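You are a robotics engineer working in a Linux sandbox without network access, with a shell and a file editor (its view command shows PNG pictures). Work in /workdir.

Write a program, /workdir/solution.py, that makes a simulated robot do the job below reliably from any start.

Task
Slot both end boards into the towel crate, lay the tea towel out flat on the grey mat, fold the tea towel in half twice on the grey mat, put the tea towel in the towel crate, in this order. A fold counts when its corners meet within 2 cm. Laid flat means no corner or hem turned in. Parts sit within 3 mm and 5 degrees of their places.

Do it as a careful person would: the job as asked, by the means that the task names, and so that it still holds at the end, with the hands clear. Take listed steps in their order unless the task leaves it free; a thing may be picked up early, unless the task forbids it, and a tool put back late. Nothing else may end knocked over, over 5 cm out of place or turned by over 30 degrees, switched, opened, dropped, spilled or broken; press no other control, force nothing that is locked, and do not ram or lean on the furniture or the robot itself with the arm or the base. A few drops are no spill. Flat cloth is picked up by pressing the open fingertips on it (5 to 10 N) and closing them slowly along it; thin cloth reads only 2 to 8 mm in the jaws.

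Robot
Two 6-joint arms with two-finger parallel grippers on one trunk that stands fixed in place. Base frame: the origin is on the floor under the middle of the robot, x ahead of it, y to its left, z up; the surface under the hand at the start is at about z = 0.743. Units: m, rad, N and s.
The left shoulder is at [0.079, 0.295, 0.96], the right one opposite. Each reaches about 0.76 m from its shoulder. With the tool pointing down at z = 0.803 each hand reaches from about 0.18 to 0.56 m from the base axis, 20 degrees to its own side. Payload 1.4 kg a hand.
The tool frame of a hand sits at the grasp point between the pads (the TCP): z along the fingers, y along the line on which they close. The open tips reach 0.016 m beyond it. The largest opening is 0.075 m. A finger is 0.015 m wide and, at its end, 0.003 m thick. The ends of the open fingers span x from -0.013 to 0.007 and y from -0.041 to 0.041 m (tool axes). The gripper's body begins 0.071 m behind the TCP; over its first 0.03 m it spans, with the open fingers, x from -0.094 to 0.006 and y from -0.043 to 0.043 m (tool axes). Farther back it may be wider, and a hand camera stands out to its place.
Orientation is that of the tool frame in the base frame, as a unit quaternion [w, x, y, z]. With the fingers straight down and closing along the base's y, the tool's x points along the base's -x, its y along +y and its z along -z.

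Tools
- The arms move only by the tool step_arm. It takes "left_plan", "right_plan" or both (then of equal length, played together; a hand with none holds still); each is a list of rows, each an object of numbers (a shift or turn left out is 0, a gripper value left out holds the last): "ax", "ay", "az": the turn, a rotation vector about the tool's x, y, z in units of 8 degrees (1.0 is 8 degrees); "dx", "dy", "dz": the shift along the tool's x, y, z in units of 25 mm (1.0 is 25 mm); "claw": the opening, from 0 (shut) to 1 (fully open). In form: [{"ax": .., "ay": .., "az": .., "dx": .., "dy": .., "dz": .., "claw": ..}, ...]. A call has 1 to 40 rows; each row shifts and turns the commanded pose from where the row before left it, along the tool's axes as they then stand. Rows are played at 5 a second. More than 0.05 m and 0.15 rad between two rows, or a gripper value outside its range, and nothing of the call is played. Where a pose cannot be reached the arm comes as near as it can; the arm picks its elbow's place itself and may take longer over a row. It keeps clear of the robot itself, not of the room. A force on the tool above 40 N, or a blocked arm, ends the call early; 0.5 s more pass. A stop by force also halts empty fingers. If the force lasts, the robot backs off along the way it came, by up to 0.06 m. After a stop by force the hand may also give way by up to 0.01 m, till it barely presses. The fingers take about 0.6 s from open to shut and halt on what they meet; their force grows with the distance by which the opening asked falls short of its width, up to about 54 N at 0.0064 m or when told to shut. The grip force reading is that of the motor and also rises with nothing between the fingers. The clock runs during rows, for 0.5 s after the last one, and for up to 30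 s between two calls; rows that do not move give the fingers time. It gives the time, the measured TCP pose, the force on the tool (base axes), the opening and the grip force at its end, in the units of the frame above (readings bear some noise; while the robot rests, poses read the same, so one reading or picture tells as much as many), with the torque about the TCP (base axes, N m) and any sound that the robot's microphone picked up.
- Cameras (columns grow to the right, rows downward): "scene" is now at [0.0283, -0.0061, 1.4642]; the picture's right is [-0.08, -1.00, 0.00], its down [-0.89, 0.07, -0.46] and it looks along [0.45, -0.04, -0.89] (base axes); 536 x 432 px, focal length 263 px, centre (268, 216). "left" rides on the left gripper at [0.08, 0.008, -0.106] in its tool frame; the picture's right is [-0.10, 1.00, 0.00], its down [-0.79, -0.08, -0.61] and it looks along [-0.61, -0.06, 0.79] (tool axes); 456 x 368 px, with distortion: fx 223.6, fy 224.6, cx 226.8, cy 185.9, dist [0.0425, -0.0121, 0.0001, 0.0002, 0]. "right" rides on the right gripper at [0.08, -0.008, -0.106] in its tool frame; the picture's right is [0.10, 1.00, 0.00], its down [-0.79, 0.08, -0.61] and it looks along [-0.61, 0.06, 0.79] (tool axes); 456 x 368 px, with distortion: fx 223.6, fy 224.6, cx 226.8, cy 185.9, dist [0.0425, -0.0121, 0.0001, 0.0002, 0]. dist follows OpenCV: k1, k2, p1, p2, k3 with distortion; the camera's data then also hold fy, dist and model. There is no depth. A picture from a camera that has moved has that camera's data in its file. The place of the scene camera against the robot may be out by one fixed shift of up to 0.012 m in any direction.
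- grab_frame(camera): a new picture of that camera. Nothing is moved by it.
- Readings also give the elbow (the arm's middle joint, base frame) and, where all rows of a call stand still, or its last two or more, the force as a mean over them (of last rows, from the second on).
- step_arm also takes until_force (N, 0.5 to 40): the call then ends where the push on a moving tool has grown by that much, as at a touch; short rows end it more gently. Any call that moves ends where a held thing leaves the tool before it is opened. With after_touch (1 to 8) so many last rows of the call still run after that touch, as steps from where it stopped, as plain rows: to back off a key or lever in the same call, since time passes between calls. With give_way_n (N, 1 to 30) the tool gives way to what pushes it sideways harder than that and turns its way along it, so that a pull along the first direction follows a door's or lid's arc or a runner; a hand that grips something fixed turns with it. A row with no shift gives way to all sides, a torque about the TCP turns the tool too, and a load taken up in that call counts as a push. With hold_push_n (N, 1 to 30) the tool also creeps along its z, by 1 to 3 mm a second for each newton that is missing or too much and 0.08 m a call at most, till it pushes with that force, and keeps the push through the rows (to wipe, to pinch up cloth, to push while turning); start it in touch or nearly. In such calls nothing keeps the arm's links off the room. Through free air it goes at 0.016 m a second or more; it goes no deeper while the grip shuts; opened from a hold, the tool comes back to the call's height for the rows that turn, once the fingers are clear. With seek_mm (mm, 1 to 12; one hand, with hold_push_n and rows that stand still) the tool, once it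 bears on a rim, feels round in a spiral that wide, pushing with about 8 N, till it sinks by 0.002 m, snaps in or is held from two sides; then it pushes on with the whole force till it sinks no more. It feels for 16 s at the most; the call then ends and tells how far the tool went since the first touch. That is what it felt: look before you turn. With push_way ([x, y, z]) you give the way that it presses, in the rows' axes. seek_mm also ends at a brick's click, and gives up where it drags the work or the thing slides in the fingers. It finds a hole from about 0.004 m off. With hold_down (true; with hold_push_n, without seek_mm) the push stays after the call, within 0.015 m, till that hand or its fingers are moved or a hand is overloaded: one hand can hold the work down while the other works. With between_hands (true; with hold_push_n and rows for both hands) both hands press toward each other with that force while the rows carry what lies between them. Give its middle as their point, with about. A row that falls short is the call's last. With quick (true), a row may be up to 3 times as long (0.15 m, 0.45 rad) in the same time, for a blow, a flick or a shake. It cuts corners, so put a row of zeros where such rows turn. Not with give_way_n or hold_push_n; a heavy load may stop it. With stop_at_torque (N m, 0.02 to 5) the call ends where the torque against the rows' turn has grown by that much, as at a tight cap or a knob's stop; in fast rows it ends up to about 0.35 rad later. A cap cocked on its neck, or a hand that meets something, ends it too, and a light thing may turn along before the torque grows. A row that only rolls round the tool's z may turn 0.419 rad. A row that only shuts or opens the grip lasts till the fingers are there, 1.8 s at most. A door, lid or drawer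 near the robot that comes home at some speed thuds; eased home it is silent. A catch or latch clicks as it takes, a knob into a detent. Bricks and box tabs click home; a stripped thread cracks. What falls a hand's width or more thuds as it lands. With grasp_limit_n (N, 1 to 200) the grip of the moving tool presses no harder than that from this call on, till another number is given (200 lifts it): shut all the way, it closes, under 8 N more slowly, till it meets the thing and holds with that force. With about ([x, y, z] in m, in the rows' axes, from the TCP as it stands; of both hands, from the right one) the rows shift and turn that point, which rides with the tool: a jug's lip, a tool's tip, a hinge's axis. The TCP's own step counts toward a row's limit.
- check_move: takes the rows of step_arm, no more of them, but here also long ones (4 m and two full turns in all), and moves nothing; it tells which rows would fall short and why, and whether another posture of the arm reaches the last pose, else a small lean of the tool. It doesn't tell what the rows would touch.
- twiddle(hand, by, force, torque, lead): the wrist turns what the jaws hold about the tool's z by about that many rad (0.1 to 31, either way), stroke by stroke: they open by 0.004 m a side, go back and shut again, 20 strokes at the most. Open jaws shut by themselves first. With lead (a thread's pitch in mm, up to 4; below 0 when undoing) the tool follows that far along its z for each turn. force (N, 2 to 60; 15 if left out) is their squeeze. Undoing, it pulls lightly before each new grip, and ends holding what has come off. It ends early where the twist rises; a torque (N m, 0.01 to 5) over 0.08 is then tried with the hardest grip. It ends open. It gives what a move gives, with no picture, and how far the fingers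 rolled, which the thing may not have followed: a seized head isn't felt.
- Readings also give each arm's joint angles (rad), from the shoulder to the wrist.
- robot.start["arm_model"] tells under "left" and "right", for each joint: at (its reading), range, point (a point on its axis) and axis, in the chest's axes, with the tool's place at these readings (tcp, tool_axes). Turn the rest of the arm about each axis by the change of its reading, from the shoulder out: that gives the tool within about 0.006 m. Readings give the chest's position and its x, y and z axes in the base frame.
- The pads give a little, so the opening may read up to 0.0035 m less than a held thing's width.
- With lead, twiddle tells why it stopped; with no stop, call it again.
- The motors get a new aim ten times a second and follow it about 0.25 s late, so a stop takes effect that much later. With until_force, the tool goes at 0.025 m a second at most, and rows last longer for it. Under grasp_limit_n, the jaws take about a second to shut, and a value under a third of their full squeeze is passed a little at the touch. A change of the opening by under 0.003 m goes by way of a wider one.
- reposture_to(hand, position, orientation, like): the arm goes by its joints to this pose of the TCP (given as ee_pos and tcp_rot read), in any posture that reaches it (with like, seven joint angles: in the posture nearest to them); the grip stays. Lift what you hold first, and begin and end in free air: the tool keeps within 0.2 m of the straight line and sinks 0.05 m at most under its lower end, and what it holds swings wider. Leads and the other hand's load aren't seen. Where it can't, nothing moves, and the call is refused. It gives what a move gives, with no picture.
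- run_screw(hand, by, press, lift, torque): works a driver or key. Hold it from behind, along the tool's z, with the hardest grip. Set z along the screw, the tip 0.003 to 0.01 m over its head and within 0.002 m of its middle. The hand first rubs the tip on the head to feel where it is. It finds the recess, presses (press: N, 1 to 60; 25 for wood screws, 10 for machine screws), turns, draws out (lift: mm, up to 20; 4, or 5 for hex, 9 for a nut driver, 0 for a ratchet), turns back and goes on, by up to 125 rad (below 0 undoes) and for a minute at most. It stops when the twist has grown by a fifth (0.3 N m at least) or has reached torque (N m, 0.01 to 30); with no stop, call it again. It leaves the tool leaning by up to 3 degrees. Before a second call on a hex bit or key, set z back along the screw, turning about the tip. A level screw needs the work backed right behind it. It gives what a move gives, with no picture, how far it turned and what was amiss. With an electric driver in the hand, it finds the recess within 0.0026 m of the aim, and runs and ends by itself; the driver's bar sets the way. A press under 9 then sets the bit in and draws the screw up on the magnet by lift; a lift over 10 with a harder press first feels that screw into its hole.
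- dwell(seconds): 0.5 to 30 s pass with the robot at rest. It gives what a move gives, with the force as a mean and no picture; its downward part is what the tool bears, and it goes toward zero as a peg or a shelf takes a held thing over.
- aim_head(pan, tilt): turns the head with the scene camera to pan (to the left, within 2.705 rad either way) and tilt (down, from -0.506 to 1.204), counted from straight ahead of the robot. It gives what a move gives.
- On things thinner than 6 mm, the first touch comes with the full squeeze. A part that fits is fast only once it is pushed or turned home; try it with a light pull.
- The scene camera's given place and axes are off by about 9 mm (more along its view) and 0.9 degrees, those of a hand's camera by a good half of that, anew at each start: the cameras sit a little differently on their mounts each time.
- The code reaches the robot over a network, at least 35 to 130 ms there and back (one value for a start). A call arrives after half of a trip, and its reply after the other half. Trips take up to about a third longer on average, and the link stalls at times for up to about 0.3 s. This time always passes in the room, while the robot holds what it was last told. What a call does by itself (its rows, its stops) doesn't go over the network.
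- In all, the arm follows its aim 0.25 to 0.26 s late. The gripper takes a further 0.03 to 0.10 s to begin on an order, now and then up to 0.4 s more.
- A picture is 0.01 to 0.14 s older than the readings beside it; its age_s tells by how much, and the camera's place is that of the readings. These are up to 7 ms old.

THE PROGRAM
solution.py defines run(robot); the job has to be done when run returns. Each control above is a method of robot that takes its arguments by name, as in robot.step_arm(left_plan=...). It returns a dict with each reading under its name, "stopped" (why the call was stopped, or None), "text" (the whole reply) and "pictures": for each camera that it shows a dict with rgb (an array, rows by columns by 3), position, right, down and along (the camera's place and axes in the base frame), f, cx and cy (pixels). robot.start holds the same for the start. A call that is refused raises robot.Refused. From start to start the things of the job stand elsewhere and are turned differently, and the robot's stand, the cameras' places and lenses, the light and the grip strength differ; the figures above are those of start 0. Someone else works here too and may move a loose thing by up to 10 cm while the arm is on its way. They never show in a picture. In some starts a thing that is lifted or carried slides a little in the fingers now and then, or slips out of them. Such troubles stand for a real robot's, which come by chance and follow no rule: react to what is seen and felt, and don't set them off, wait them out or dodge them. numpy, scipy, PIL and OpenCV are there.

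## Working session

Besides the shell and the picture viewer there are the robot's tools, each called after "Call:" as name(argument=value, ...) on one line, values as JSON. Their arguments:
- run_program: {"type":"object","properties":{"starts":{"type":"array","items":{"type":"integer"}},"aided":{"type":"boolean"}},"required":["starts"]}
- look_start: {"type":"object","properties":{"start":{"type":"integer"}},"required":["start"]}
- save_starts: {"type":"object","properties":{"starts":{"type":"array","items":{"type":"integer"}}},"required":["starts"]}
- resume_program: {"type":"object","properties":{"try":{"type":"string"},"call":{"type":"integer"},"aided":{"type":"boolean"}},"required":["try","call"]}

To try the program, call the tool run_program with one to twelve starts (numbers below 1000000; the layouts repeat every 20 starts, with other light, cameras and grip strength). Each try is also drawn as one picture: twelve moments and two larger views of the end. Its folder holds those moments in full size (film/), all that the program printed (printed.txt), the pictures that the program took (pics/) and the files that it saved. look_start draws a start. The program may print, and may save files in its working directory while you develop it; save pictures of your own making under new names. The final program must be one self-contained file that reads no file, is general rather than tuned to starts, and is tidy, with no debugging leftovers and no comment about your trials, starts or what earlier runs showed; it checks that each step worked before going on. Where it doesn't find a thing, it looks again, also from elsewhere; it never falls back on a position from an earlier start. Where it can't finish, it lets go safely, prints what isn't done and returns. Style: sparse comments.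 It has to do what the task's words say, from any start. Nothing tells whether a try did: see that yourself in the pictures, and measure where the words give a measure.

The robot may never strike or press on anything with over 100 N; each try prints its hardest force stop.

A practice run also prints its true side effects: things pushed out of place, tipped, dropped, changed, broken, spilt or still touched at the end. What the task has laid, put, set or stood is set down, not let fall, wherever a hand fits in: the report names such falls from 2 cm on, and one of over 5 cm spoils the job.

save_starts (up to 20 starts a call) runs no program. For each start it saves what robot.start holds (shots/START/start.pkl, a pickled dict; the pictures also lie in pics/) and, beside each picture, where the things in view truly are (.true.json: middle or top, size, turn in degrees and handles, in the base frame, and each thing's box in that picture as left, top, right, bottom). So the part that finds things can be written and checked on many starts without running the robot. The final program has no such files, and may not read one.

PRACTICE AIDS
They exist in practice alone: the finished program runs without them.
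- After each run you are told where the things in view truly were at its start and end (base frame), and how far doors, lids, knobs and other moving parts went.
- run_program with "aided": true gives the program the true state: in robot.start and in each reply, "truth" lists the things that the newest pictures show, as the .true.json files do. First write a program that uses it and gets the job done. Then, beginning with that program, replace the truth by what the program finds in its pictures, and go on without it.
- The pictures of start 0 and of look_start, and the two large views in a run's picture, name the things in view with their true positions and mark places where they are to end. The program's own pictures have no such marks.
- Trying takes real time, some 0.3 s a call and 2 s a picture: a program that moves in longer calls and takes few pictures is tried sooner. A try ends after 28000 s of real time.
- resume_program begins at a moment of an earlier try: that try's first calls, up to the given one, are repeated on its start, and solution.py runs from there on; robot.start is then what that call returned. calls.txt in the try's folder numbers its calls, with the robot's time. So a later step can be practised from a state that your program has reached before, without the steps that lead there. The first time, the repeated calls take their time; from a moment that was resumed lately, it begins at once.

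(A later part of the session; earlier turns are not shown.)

```bash
cd /workdir && wc -l src/*.py && cat src/e_outline.py src/f_cloth.py
```

```text
   264 src/a_core.py
   200 src/b_motion.py
   165 src/c_edges.py
   313 src/d_world.py
   340 src/e_boards.py
   165 src/e_outline.py
   389 src/f_cloth.py
   193 src/g_spread.py
    62 src/h_fold.py
    61 src/z_dev.py
  2152 total


# ---------------------------------------------------------------- seeing the towel

CLOTH_Z = MAT_Z + 0.002
STRIPE = 0.034
PLACES = np.array([(1, 1), (-1, 1), (-1, -1), (1, -1)])


class Corner:
    """A corner of the towel's outline, with the way along its middle into the cloth."""

    def __init__(self, point, inward, quality):
        self.point, self.inward, self.quality = point, inward, quality


class Outline:
    """The towel in a chart: its area, its rim and those corners at which two hems meet."""

    def __init__(self, chart):
        self.chart, rgb = chart, chart.rgb
        red = reddish(rgb) & chart.seen
        warmth = rgb[..., 0] / (rgb[..., 2] + 1)
        light = ((rgb[..., 0] > 145) & (warmth > 0.87) | (rgb[..., 0] > 70) & (warmth > 1.02)) & ~wooden(rgb)
        mask = (red | light) & chart.seen & morph(red, cv2.MORPH_DILATE, 0.034 / chart.step)
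        mask = ndimage.binary_fill_holes(morph(mask, cv2.MORPH_CLOSE, 0.005 / chart.step))
        labels, count = ndimage.label(morph(mask, cv2.MORPH_OPEN, 1))
        stripes = ndimage.sum(red, labels, np.arange(count + 1)) * chart.step ** 2
        self.mask = (labels > 0) & (stripes > max(1e-4, 0.05 * stripes[1:].max(initial=0)))[labels]
        self.points = chart.points[self.mask]
        self.area = len(self.points) * chart.step ** 2
        self.clear = ~morph(np.pad(~chart.seen[1:-1, 1:-1], 1, constant_values=True), cv2.MORPH_DILATE, 3)
        self.loops = [loop[:, 0, ::-1] for loop in cv2.findContours(self.mask.astype(np.uint8), cv2.RETR_EXTERNAL, cv2.CHAIN_APPROX_NONE)[0]]
        self.rim = chart.point(np.concatenate([np.zeros((0, 2)), *(loop[self.clear[tuple(loop.T)]] for loop in self.loops)]))
        self.redness = np.log((rgb[..., 0] + 4) / (rgb[..., 1] + 4))
        self.corners = [corner for loop in self.loops for corner in self.corners_of(loop)]

    def weave(self, point, radius):
        """The direction of the stripes round a point, times four, as a complex number that is 1 long where they agree."""
        offsets = (self.points - point)[:, :2]
        near = np.linalg.norm(offsets, axis=1) < radius
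        if near.sum() < 20:
            return 0j
        redness = self.redness[self.mask][near]
        angles = np.linspace(0, np.pi, 24, endpoint=False)
        waves = np.exp(2j * np.pi / STRIPE * offsets[near] @ np.array([np.cos(angles), np.sin(angles)]))
        power = np.abs((redness - redness.mean()) @ waves) ** 4 + 1e-12
        return power @ np.exp(4j * angles) / power.sum()

    def edge(self, point, inward, reach=0.04):
        """The rim near a point, as met by one who comes along inward."""
        offsets = self.points - point
        near = (np.abs(offsets @ np.cross(UP, inward)) < 0.012) & (np.abs(offsets @ inward) < reach)
        if not near.any():
            raise Failed("the towel is no longer where it was seen")
        return Corner(point + inward * (offsets[near] @ inward).min(), inward, 0.0)

    def corner_toward(self, inward):
        """The outmost corner as met by one who comes along inward; a mere point of the rim has no quality."""
        if not len(self.points):
            raise Failed("the towel is not to be seen")
        outmost = Corner(self.points[(self.points @ inward).argmin()], inward, 0.0)
        found = [corner for corner in self.corners if corner.inward @ inward > 0.8 and norm(corner.point - outmost.point) < 0.04]
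        return max([outmost, *found], key=lambda corner: corner.quality)

    def corners_of(self, loop):
        points = ndimage.gaussian_filter1d(self.chart.point(loop), 1.0, axis=0, mode="wrap")
        run = np.r_[0, np.cumsum(np.linalg.norm(np.diff(points, axis=0), axis=1))]
        even = np.searchsorted(run, np.arange(0, run[-1], 0.002))
        points, clear = points[even], self.clear[tuple(loop[even].T)]
        if len(points) < 60:
            return
        ahead, behind = np.roll(points, -12, 0) - points, points - np.roll(points, 12, 0)
        bend = -np.arctan2(np.cross(behind, ahead)[:, 2], (behind * ahead).sum(1)) * np.sign(cv2.contourArea(np.float32(loop[:, ::-1]), True))
        for index in np.nonzero((bend > 0.9) & (bend == ndimage.maximum_filter1d(bend, 21, mode="wrap")))[0]:
            if not clear[np.arange(index - 14, index + 15) % len(points)].all():
                continue
            sides = [(index + way * np.arange(4, 22)) % len(points) for way in (1, -1)]
            sides = [points[side[clear[side]]] for side in sides]
            ways = [np.linalg.svd(side - side.mean(0))[2][0] for side in sides]
            ways = [way * np.sign(way @ (side[-1] - side[0])) for way, side in zip(ways, sides)]
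            if abs(ways[0] @ ways[1]) > 0.5:
                continue
            along = np.linalg.lstsq(np.c_[ways[0], -ways[1]], sides[1].mean(0) - sides[0].mean(0), rcond=None)[0][0]
            tip, inward = sides[0].mean(0) + along * ways[0], unit(ways[0] + ways[1])
            weave = self.weave(tip + 0.035 * inward, 0.048)
            twist = abs(np.angle(-weave * np.exp(-4j * heading(inward)))) / 4
            faults = np.array([ways[0] @ ways[1] / 0.35, twist / 0.2, norm(tip - points[index]) / 0.012, max(0.45 - abs(weave), 0) / 0.3])
            quality = float(np.exp(-faults @ faults))
            if quality > 0.1:
                yield Corner(tip, inward, quality)


class Sheet:
    """An outline taken as a rectangle: its corners in turn, the first two on a long side."""

    def __init__(self, outline):
        if not len(outline.points):
            raise Failed("the towel is not to be seen")
        self.outline, self.centre = outline, outline.points.mean(0)
        box = cv2.boxPoints(cv2.minAreaRect(np.float32(outline.points[:, :2])))
        box = np.roll(box, int(norm(box[1] - box[0]) < norm(box[2] - box[1])), 0)
        self.corners = [outline.corner_toward(at(unit(unit(before - point) + unit(after - point)), 0))
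                        for before, point, after in zip(np.roll(box, 1, 0), box, np.roll(box, -1, 0))]
        self.sides = list(zip(self.corners, self.corners[1:] + self.corners[:1]))
        self.lengths = np.array([norm(a.point - b.point) for a, b in self.sides]).reshape(2, 2)
        self.share = outline.area / TOWEL.prod()
        self.square = min(corner.quality for corner in self.corners)
        along = unit(self.corners[1].point - self.corners[0].point + self.corners[2].point - self.corners[3].point)
        self.axes = np.array([along, np.cross(along, UP)]) * np.sign(along[1] + 1e-9)

    def corner(self, place):
        """The corner on the left (1) or right (-1), and on the far (1) or near (-1) side."""
        return max(self.corners, key=lambda corner: corner.point @ (place @ self.axes))

    def due(self, size):
        """The corners of the rectangle of that size which best fits the clear corners."""
        seen = np.array([complex(*corner.point[:2]) for corner in self.corners])
        signs = np.array([-1, 1, 1, -1]), np.array([-1, -1, 1, 1]) * np.sign(((seen[2] - seen[1]) / (seen[1] - seen[0])).imag)
        ideal, weights = (signs[0] * size[0] + 1j * signs[1] * size[1]) / 2, np.array([min(corner.quality, 0.4) + 0.02 for corner in self.corners])
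        ideal, middle = ideal - np.average(ideal, weights=weights), np.average(seen, weights=weights)
        spin = np.exp(1j * np.angle(weights @ ((seen - middle) * ideal.conj())))
        return [Corner(np.array([point.real, point.imag, CLOTH_Z]), level(np.angle(-spin * way)), 1.0)
                for point, way in zip(middle + spin * ideal, signs[0] + 1j * signs[1])]

    def dent(self, size):
        """How far the rim lies inside the rectangle of that size at the most, and where."""
        due = np.array([corner.point for corner in self.due(size)])
        axes = np.array([unit(due[1] - due[0]), unit(due[2] - due[1])])
        depths = (size / 2 - np.abs((self.outline.rim - due.mean(0)) @ axes.T)).min(1)
        return depths.max(), self.outline.rim[depths.argmax()]


class Pattern:
    """Where the stripes run on the flat towel: by them the top layer of a pile is told from those below."""

    STEP, PATCH, REACH = 0.001, 0.046, (-0.008, 0.05)

    def __init__(self, sheet):
        outline, waves = sheet.outline, 0
        for place in PLACES:
            corner = sheet.corner(place).point
            hems = np.array([unit(sheet.corner(place * flip).point - corner) for flip in ((-1, 1), (1, -1))])
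            depths = (outline.points - corner) @ np.linalg.pinv(hems)
            near = (np.abs(depths - 0.005 - STRIPE) < STRIPE).all(1)
            redness = outline.redness[outline.mask][near]
            waves = waves + (redness - redness.sum() / max(near.sum(), 1)) @ np.exp(2j * np.pi / STRIPE * place * (TOWEL / 2 - depths[near] + 0.002))
        self.phases = np.angle(waves)

    def find(self, sheet, place, spot, facing=1):
        """Where a spot of the towel (in halves of its size) lies on top at that corner of a pile, and how well it matches."""
        outline, start = sheet.outline, sheet.corner(place).point
        spots = spot * TOWEL / 2 - facing * np.outer(np.arange(0.004, self.PATCH, self.STEP), place)
        stripes = np.maximum(np.cos(2 * np.pi / STRIPE * spots - self.phases), -0.2)
        patch = np.float32(stripes[:, :1] + stripes[:, 1] + 0.7 * stripes[:, :1] * stripes[:, 1])
        depths = np.arange(self.REACH[0], self.REACH[1] + self.PATCH, self.STEP)
        grid, found = np.stack(np.meshgrid(depths, depths, indexing="ij"), -1), []
        for twists in itertools.product((0, -0.1, 0.1, -0.2, 0.2), repeat=2):
            inward = np.array([-side * turn(UP * twist) @ axis for side, twist, axis in zip(place, twists, sheet.axes)])
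            cells = outline.chart.cell(start + (grid + 0.004) @ inward)
            scores = cv2.matchTemplate(sample(np.float32(outline.redness), cells[..., ::-1]), patch, cv2.TM_CCOEFF_NORMED)
            merits = scores - 5 * grid[:len(scores), :len(scores)].sum(-1) - 0.6 * np.square(twists).sum()
            for cell in np.argwhere(scores == ndimage.maximum_filter(scores, 21)):
                found.append((merits[tuple(cell)], start + grid[tuple(cell)] @ inward, scores[tuple(cell)]))
        return max(found, key=lambda match: match[0])[1:]


# ---------------------------------------------------------------- handling cloth

PINCH = np.array([0.0, 0.0, TIP])
V = dict(wtilt=0.85, wpush=0.0, mid=0.5, past=0.003, delta=0.0, pat=2, near=0.6, skew=0.0, lift=0, spress=4, tip=0.028, fall=0.05, rskim=0.0, layers=4, rtaut=0.0, width=0.042, margin=0.008, inset=0.012, kind=0, push=11.0, sweep=0.03, edge=0.006, tilt=0.2, hover=0.0022, spush=4, far=0.075, splay=0.9, scoop=0.062, lead=0.56, held=0.008, apex=0.85, slant=0.35, rim=0.014, taut=0.006, plough=0.003, sides=(-1, 1), skim=0.07, drag=0.04, nip=0.028, over=1, crease=0.045, shake=0, order=0, press=6)


def tips_at(point, rotation):
    return pose(point - rotation @ PINCH, rotation)


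def laying(way, *stops):
    """The offsets by which hanging cloth is laid along way; a stop is how far back and how high the hands are."""
    return [UP * rise - way * back for a, b in zip(stops, stops[1:]) for back, rise in np.linspace(a, b, 4)]


def skimming(way, depth, skim, drag=0.0, fall=0.05):
    """Laying in which the hem of cloth that hangs that deep skims the ground first, so that it trails."""
    touch = depth - 0.03
    return laying(way, (drag + touch + 0.01 + skim, touch + fall), (drag + touch + 0.01, touch), (drag + 0.02, 0.025), (0.0, 0.018))


def conveying(holds, middle, across, span):
    """The holds, moved so that the line between their marks gets that middle and heading, and set that far apart."""
    left, right = (at(holds[hand].mark.point, 0) for hand in HANDS)
    motion = pose(at(middle, 0), turn(UP * wrap(across - heading(left - right)))) @ pose(-(left + right) / 2)
    slack = span - norm(holds["left"].point - holds["right"].point)
    return {hand: hold.moved(shifted(motion, SIDE[hand] * slack / 2 * level(across))) for hand, hold in holds.items()}


class Hold:
    """A pinch that ends at point: one finger comes in along inward, or both evenly. It is aimed by mark, a point of the rim."""

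    push, sweep = 11.0, np.zeros(3)

    def __init__(self, point, inward, width, mark=None, cost=0.0, even=False):
        self.point, self.inward, self.width, self.mark, self.cost = at(point, MAT_Z), inward, width, mark, cost
        self.even, self.sides, self.rotation, self.balls = even, (-1, 1), None, None

    def moved(self, motion):
        hold = Hold(self.point, motion[:3, :3] @ self.inward, self.width, even=self.even)
        hold.point, hold.rotation, hold.sides = apply(motion, self.point), motion[:3, :3] @ self.rotation, self.sides
        return hold

    def tilted(self, angle):
        return turn(angle * np.cross(self.inward, UP)) @ self.rotation

    def tilt(self, opened):
        return 0.0

    def awkward(self, outward, lean):
        return (lean - 0.1) ** 2

    def pose(self, opened=1.0, rise=0.0, outward=0.0):
        rotation = self.tilted(self.tilt(opened))
        lift = rise + np.abs(rotation[2, :2]) @ (0.007, opened * self.width / 2)
        return tips_at(self.point - self.inward * (outward + (0 if self.even else opened * self.width / 2)) + UP * lift, rotation)


class Scoop(Hold):
    """A pinch of all layers at an edge: the outer finger slides in on the ground, and the hand tilts to keep it there."""

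    def __init__(self, mark, layers):
        super().__init__(mark.point + V['scoop'] * mark.inward, mark.inward, V['scoop'] + 0.008, mark)
        self.pile, self.push = V['hover'] * layers, V['spush']

    def tilt(self, opened):
        return min(self.pile / (opened * self.width + 1e-6), V['tilt'])

    def awkward(self, outward, lean):
        return 5 * lean ** 2 + 4 * max(self.inward @ outward - 0.3, 0)


class Wedge(Scoop):
    """A hold on a crease: the slanted lower finger slides under it, so that the jaws shut without shifting the layers."""

    DEPTH = 0.038

    def __init__(self, mark):
        Hold.__init__(self, mark.point - 0.012 * mark.inward, mark.inward, 0.05, mark)
        self.sides, self.push = (-1,), V['wpush']

    def pose(self, opened=1.0, rise=0.0, outward=0.0):
        rotation = self.tilted(V['wtilt'])
        across = rotation[:, 1] * np.sign(rotation[2, 1])
        return tips_at(self.point - self.inward * outward + UP * (rise + 0.003) + across * opened * self.width / 2, rotation)


class Hands:
    """What the two hands can do with cloth."""

    def __init__(self, world):
        self.world, self.body = world, world.body

    def tip(self, hand):
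        return apply(self.body.tool(hand), PINCH)

    def holds(self, hand):
        return self.body.grips(hand)
< truncated lines 278-327 >
...ide * np.pi / 2, lean)
            if side not in hold.sides or arm.room(option.pose()) < 0:
                continue
            told = drift.told(option.pose())
            reach = min(arm.room(shifted(told, UP * 0.04)), arm.room(drift.told(shifted(option.pose(0, 0.02), hold.sweep))))
            if reach < 0.04:
                continue
            room = min(min(arm.off_trunk(shifted(told, on - UP * 0.015), hold.width), self.world.off_things(shifted(option.pose(), on), hold.width))
                       for on in np.unique([0 * hold.sweep, hold.sweep], axis=0))
            if room > 0.004:
                option.balls = arm.balls(option.pose(0.5), hold.width)
                option.cost += 30 * max(0.02 - room, 0) + 2 * max(0.15 - reach, 0) + 0.03 * arm.joints(told)[5] ** 2
                option.cost += hold.awkward(level(arm.bearing(hold.point)), lean)
                able.append(option)
        return able

    def choose(self, holds):
        """The cheapest hold for each hand that keeps the arms apart, and the cost; None if there is none."""
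        able = {hand: options if options and options[0].balls is not None else self.posed(hand, options) for hand, options in holds.items()}
        if not all(able.values()):
            return None, np.inf
        balls = [np.array([hold.balls for hold in able[hand]] if hand in able else
                          [self.body.arms[hand].balls(self.body.tool(hand), self.body.width(hand))]) for hand in HANDS]
        left, right = (np.array([hold.cost for hold in able[hand]] if hand in able else [0.0]) for hand in HANDS)
        room = apart(balls[0][:, None], balls[1][None])
        cost = np.where(room > 0.012, left[:, None] + right[None] + 30 * np.maximum(0.03 - room, 0), np.inf)
        best = dict(zip(HANDS, np.unravel_index(cost.argmin(), cost.shape)))
        return ({hand: able[hand][best[hand]] for hand in able} if np.isfinite(cost.min()) else None), cost.min()

    def chosen(self, holds):
        holds, _ = self.choose(holds)
        if holds is None:
            raise Failed("the towel is out of reach")
        return holds

    def aim(self, hand, hold):
        """Sets a hold right by a look from close by."""
        outline, mark = self.close_up(hand, hold.point), hold.mark
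        corners = [corner for corner in outline.corners if norm(corner.point - mark.point) < 0.025 and corner.inward @ mark.inward > 0.8]
        if mark.quality > 0 and corners:
            shift = corners[0].point - mark.point
        elif outline.clear[tuple(np.int32(outline.chart.cell(mark.point)))]:
            shift = mark.inward * max((outline.edge(mark.point, mark.inward, 0.03).point - mark.point) @ mark.inward, -0.012)
        else:
            shift = np.zeros(3)
        hold.point, hold.mark = hold.point + shift, Corner(mark.point + shift, mark.inward, mark.quality)

    def approach(self, holds):
        """Brings the fingertips just over their holds; returns by how much each hand's command must be set off."""
        body = self.body
        above = self.spaced({hand: hold.pose(rise=0.05) for hand, hold in holds.items()})
        if all(gap(body.tool(hand), above[hand])[0] < 0.07 and gap(body.tool(hand), above[hand])[1] < 0.4 for hand in holds):
            body.follow({hand: [tool] for hand, tool in above.items()}, width=OPENING)
        else:
            body.travel(above, width=OPENING)
        for hand, hold in holds.items():
            if hold.mark:
                self.aim(hand, hold)
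        body.follow({hand: [hold.pose(rise=0.02)] for hand, hold in holds.items()}, 0.07, width={hand: hold.width for hand, hold in holds.items()})
        return {hand: -0.7 * body.astray(hand) for hand in holds}

    def pinch(self, holds, tries=3):
        """Presses the open fingertips on the cloth, shuts them and lifts a little; a hand that gets none tries wider."""
        body, tracks = self.body, {}
        for hand, offset in self.approach(holds).items():
            hold, sink = holds[hand], body.sink(hand, holds[hand].push)
            steps = [(1, rise) for rise in (0.008, 0, -sink / 2, -sink, -sink, -sink)]
            steps += [(share, -sink) for share in (*np.linspace(1, 0, 11)[1:], 0)] + [(0, rise) for rise in (-sink / 2, 0.005, 0.02)]
            tracks[hand] = [(shifted(hold.pose(share, rise), offset), share * hold.width) for share, rise in steps]
        body.step(tracks)
        note('pinch', {h: (mm(v.point[:2]), round(np.degrees(heading(v.inward))), round(v.width, 3), round(float(v.mark.quality), 2), nearest_corner(self.world, v.mark.point), body.width(h)) for h, v in holds.items()})
        missed = {hand: hold for hand, hold in holds.items() if body.width(hand) < 0.0013}
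        if missed and tries > 1:
            body.jaws(dict.fromkeys(missed, 0.04))
            for hold in missed.values():
                wider = min(0.012, OPENING - hold.width)
                hold.point = hold.point + hold.inward * wider * (not hold.even) + hold.mark.inward * 0.003
                hold.width += wider
            self.pinch(missed, tries - 1)
        self.check(holds)

    def gather(self, hand, hold):
        """Slides the outer finger in while the inner one stands: the command must run ahead of the soft arm for that."""
        body = self.body
        offset, low = self.approach({hand: hold})[hand], -body.sink(hand, hold.push)

        def play(*steps):
            body.step({hand: [(shifted(hold.pose(opened, rise, -lead), offset), opened * hold.width) for opened, rise, lead in steps]})
            behind = (apply(hold.pose(steps[-1][0]), PINCH) - self.tip(hand)) @ hold.inward
            note('gather', np.round(steps[-1], 3), 'behind', mm(behind), mm(self.tip(hand)[2]), body.width(hand), body.force(hand))
            return behind

        lead = -0.003
        behind = start = play(*((1, rise, lead) for rise in (0.008, 0, low, low)))
        while behind > min(start - 0.002, 0.002) and lead < 0.04:
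            lead += 0.004
            behind = play((1, low, lead))
        for stage in np.linspace(0.92, 0.3, 9).reshape(3, 3):
            lead += 0.7 * play(*((opened, low, lead) for opened in stage))
        play((0.2, low, 0.8 * lead), (0.1, low, 0.6 * lead), (0, low, 0.4 * lead), (0, low, 0.4 * lead), (0, 0.005, 0.008), (0, 0.02, 0.008))
        self.check([hand])

    def scoop(self, hand, hold):
        """Takes up all layers at an edge: where one stays on the ground, the rest is put back and it is tried again."""
        body = self.body
        for _ in range(4):
            self.gather(hand, hold)
            body.move(hand, self.eased(hand, hold.pose(0, 0.035, -0.01)), speed=0.08)
            outline = self.close_up(hand, hold.mark.point)
            offsets = (outline.chart.points - hold.mark.point) @ np.array([hold.inward, np.cross(UP, hold.inward)]).T
            place = (np.abs(offsets - (0.009, 0)) < (0.007, 0.015)).all(-1) & outline.chart.seen
            note('scooped', place.sum(), (place & outline.mask).sum())
            if (place & outline.mask).sum() < 0.3 * place.sum():
                return
            body.step({hand: [(hold.pose(*step), step[0] * hold.width) for step in
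                              ((0, 0.03, 0.012), (0, 0.01, 0.02), (0, 0.004, 0.025), (0.4, 0.004, 0.025), (0.4, 0.004, 0.035), (0.4, 0.03, 0.035))]})
        raise Failed("a layer of the towel stays behind")

    def wedge(self, hand, hold):
        """Takes up a crease with all its layers."""
        body = self.body
        offset, low, deep = self.approach({hand: hold})[hand], -body.sink(hand, hold.push), -hold.DEPTH - 0.014
        steps = [(1, rise, 0) for rise in (0.008, 0, low - 0.003, low - 0.003)] + [(1, low, outward) for outward in np.linspace(0, deep, 9)]
        steps += [(opened, low, deep) for opened in (1, 0.8, 0.6, 0.4, 0.2, 0, 0)] + [(0, rise, deep) for rise in (0.005, 0.02)]
        body.step({hand: [(shifted(hold.pose(*step), offset), step[0] * hold.width) for step in steps]})
        note('wedged', body.width(hand), mm((self.tip(hand) - hold.mark.point) @ hold.inward))
        if body.width(hand) < 0.0029:
            raise Failed("the jaws hold too few layers")

    def check(self, hands):
        for hand in hands:
            if not self.holds(hand):
                raise Failed(f"the {hand} hand holds no cloth")

    def carry(self, lines, rotations, speed=0.18):
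        """Leads the fingertips through lists of points while the hands turn evenly to their rotations."""
        body, stops = self.body, list(zip(*lines.values()))
        turns = {hand: (body.aim(hand), pose((0, 0, 0), rotations[hand])) for hand in lines}
        body.follow(self.paths([{hand: tips_at(np.array(point), blend(*turns[hand], count / len(stops))[:3, :3]) for hand, point in zip(lines, points)}
                                for count, points in enumerate(stops, 1)]), speed=speed)
        self.check(lines)

    def span(self):
        return norm(self.tip("left") - self.tip("right"))

    def swing(self, ends, rotations, speed=0.18):
        """Carries cloth to these points, rising before it travels, without stretching it between the hands."""
        starts = {hand: self.tip(hand) for hand in ends}
        first, last = (sum(points.values()) / len(points) for points in (starts, ends))
        lines = {}
        for hand in ends:
            a, b = starts[hand] - first, ends[hand] - last
            lines[hand] = [first + (last - first) * share ** np.array([1.5, 1.5, 1])
                           + np.interp(share, (0, 1), (norm(a), norm(b))) * level(heading(a) + share * wrap(heading(b) - heading(a)))
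                           for share in np.linspace(0, 1, 8)[1:]]
        self.carry(lines, rotations, speed)

    def lay(self, goals, line):
        rotations = {hand: goal.rotation for hand, goal in goals.items()}
        self.swing({hand: goal.point + line[0] + UP * 0.02 for hand, goal in goals.items()}, rotations)
        dev_look(self.world, 'hanging')
        self.carry({hand: goal.point + line for hand, goal in goals.items()}, rotations, 0.12)

    def tauten(self, step=0.012):
        """Draws the hands apart till the cloth between them is taut; returns its span."""
        body, way = self.body, unit(self.tip("left") - self.tip("right"))
        for _ in range(20):
            body.step({hand: [(shifted(body.aim(hand), SIDE[hand] * step * way), None)] for hand in HANDS})
            self.check(HANDS)
            lag = (body.astray("right") - body.astray("left")) @ way
            if lag > 0.011 or self.span() > norm(TOWEL):
                break
        body.step({hand: [(shifted(body.aim(hand), -SIDE[hand] * (lag / 2 + 0.004) * way), None)] for hand in HANDS})
        note('taut', lag, self.span())
        return self.span()

    def rise(self, hands, by=0.06):
        body = self.body
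        body.follow(self.paths([{hand: shifted(body.aim(hand), UP * by) for hand in hands}]), speed=0.12)

    def let_go(self, hands):
        self.body.jaws(dict.fromkeys(hands, 0.045))
        self.rise(hands)

    def unpinch(self, holds):
        """Sets pinched corners down and draws their pleats out again."""
        tracks = {}
        for hand, hold in holds.items():
            low = -self.body.sink(hand, V['press'])
            steps = [(0, 0.01, -0.006), (0, 0.003, -0.014), (0, low / 2, -0.016), (0, low, -0.016), (0, low, -0.016)]
            steps += [(share, low, -0.016) for share in np.linspace(0, 1, 6)[1:]]
            steps += [(1, low, outward) for outward in (-0.008, 0, 0.008, 0.016, 0.016)] + [(1, 0.005, 0.016), (1, 0.02, 0.016)]
            tracks[hand] = [(hold.pose(*step), step[0] * hold.width) for step in steps]
        self.body.step(tracks)
        self.rise(holds, 0.045)

    def leave_crease(self, holds, way, sweep, pile=0.0):
        """Sets a pinched crease down and tips it over along way."""
        steps = [(0.008, 0, None), (0.004, 0, None), (0.004, 0, 0.012), (0.004, 0, 0.024), (0.006, 0, 0.024)]
        steps += [(0.009, sweep * share, None) for share in (0.33, 0.67, 1, 1)] + [(0.03, sweep, None)]
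        self.body.step({hand: [(self.eased(hand, shifted(hold.pose(0, rise + pile), way * on)), width) for rise, on, width in steps]
                        for hand, hold in holds.items()})
        self.rise(holds, 0.045)

    def unroll(self, hand, rotation, hem, corner, pile):
        """Sets turned-over hems down, ploughs their pleat open with the rear finger and pats them flat, there and at the corner."""
        body, way = self.body, -hem.inward
        rear = -np.sign(rotation[:, 1] @ way) * np.array([0, 0.5, 0])
        back, clear, low = V['scoop'] - V['held'], pile + V['plough'], -body.sink(hand, V['pat'])
        steps = [(hem.point, back, pile + rise, width) for rise, width in
                 ((0.004, 0), (0, 0), (0, 0.012), (0, 0.024), (0.001, 0.048), *[(V['plough'], 0.07)] * 3)]
        steps += [(hem.point, short, clear, 0.036 + 0.6 * short) for short in np.linspace(back - 0.005, 0.005, 9)]
        aside = corner + 0.016 * unit(hem.point - corner)
        for place, approach in ((hem.point, ()), (aside, ((0.04, 0.035), (0.04, clear), (0.025, clear), (0.012, clear)))):
            steps += [(place, short, rise, 0.036) for short, rise in (*approach, (0.005, clear), (0.003, low), (0.003, low), (0.003, clear), (0.01, 0.035))]
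        track = []
        for place, short, rise, width in (*steps, (aside, 0.03, 0.065, 0.036)):
            finger = PINCH + rear * width
            tool = pose(place + UP * rise - short * way - rotation @ finger, rotation)
            track.append((shifted(body.in_reach(hand, tool, finger), -0.7 * body.astray(hand)), width))
        body.step({hand: track})

    def stroke(self, hand, point, shift, ground=MAT_Z, push=2):
        """Draws the uppermost layer at a point along by shift, with the fingertips resting lightly on it."""
        body = self.body
        holds = [Hold(point, level(angle), 0.015, even=True) for angle in np.arange(6) * np.pi / 6]
        for hold in holds:
            hold.point[2], hold.sweep = ground, shift
        hold = self.chosen({hand: holds})[hand]
        offset, low = self.approach({hand: hold})[hand], -body.sink(hand, push)
        body.step({hand: [(shifted(hold.pose(1, rise), offset), None) for rise in (0.008, 0, low, low)]})
        start, way = self.tip(hand), unit(shift)
        lead, missing = norm(shift) + 0.004, norm(shift)
        while missing > 0.002 and lead < norm(shift) + 0.04:
            body.move(hand, self.eased(hand, shifted(hold.pose(1, low), offset + lead * way)), speed=0.05)
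            missing = norm(shift) - (self.tip(hand) - start) @ way
            lead += max(missing, 0.004)
        here = body.tool(hand)
        note('stroke', hand, mm(point[:2]), mm(shift[:2]), mm(self.tip(hand) - start), mm(lead), body.force(hand))
        body.step({hand: [(self.eased(hand, shifted(here, UP * rise)), None) for rise in (low, 0.01, 0.025, 0.045, 0.06)]})
```

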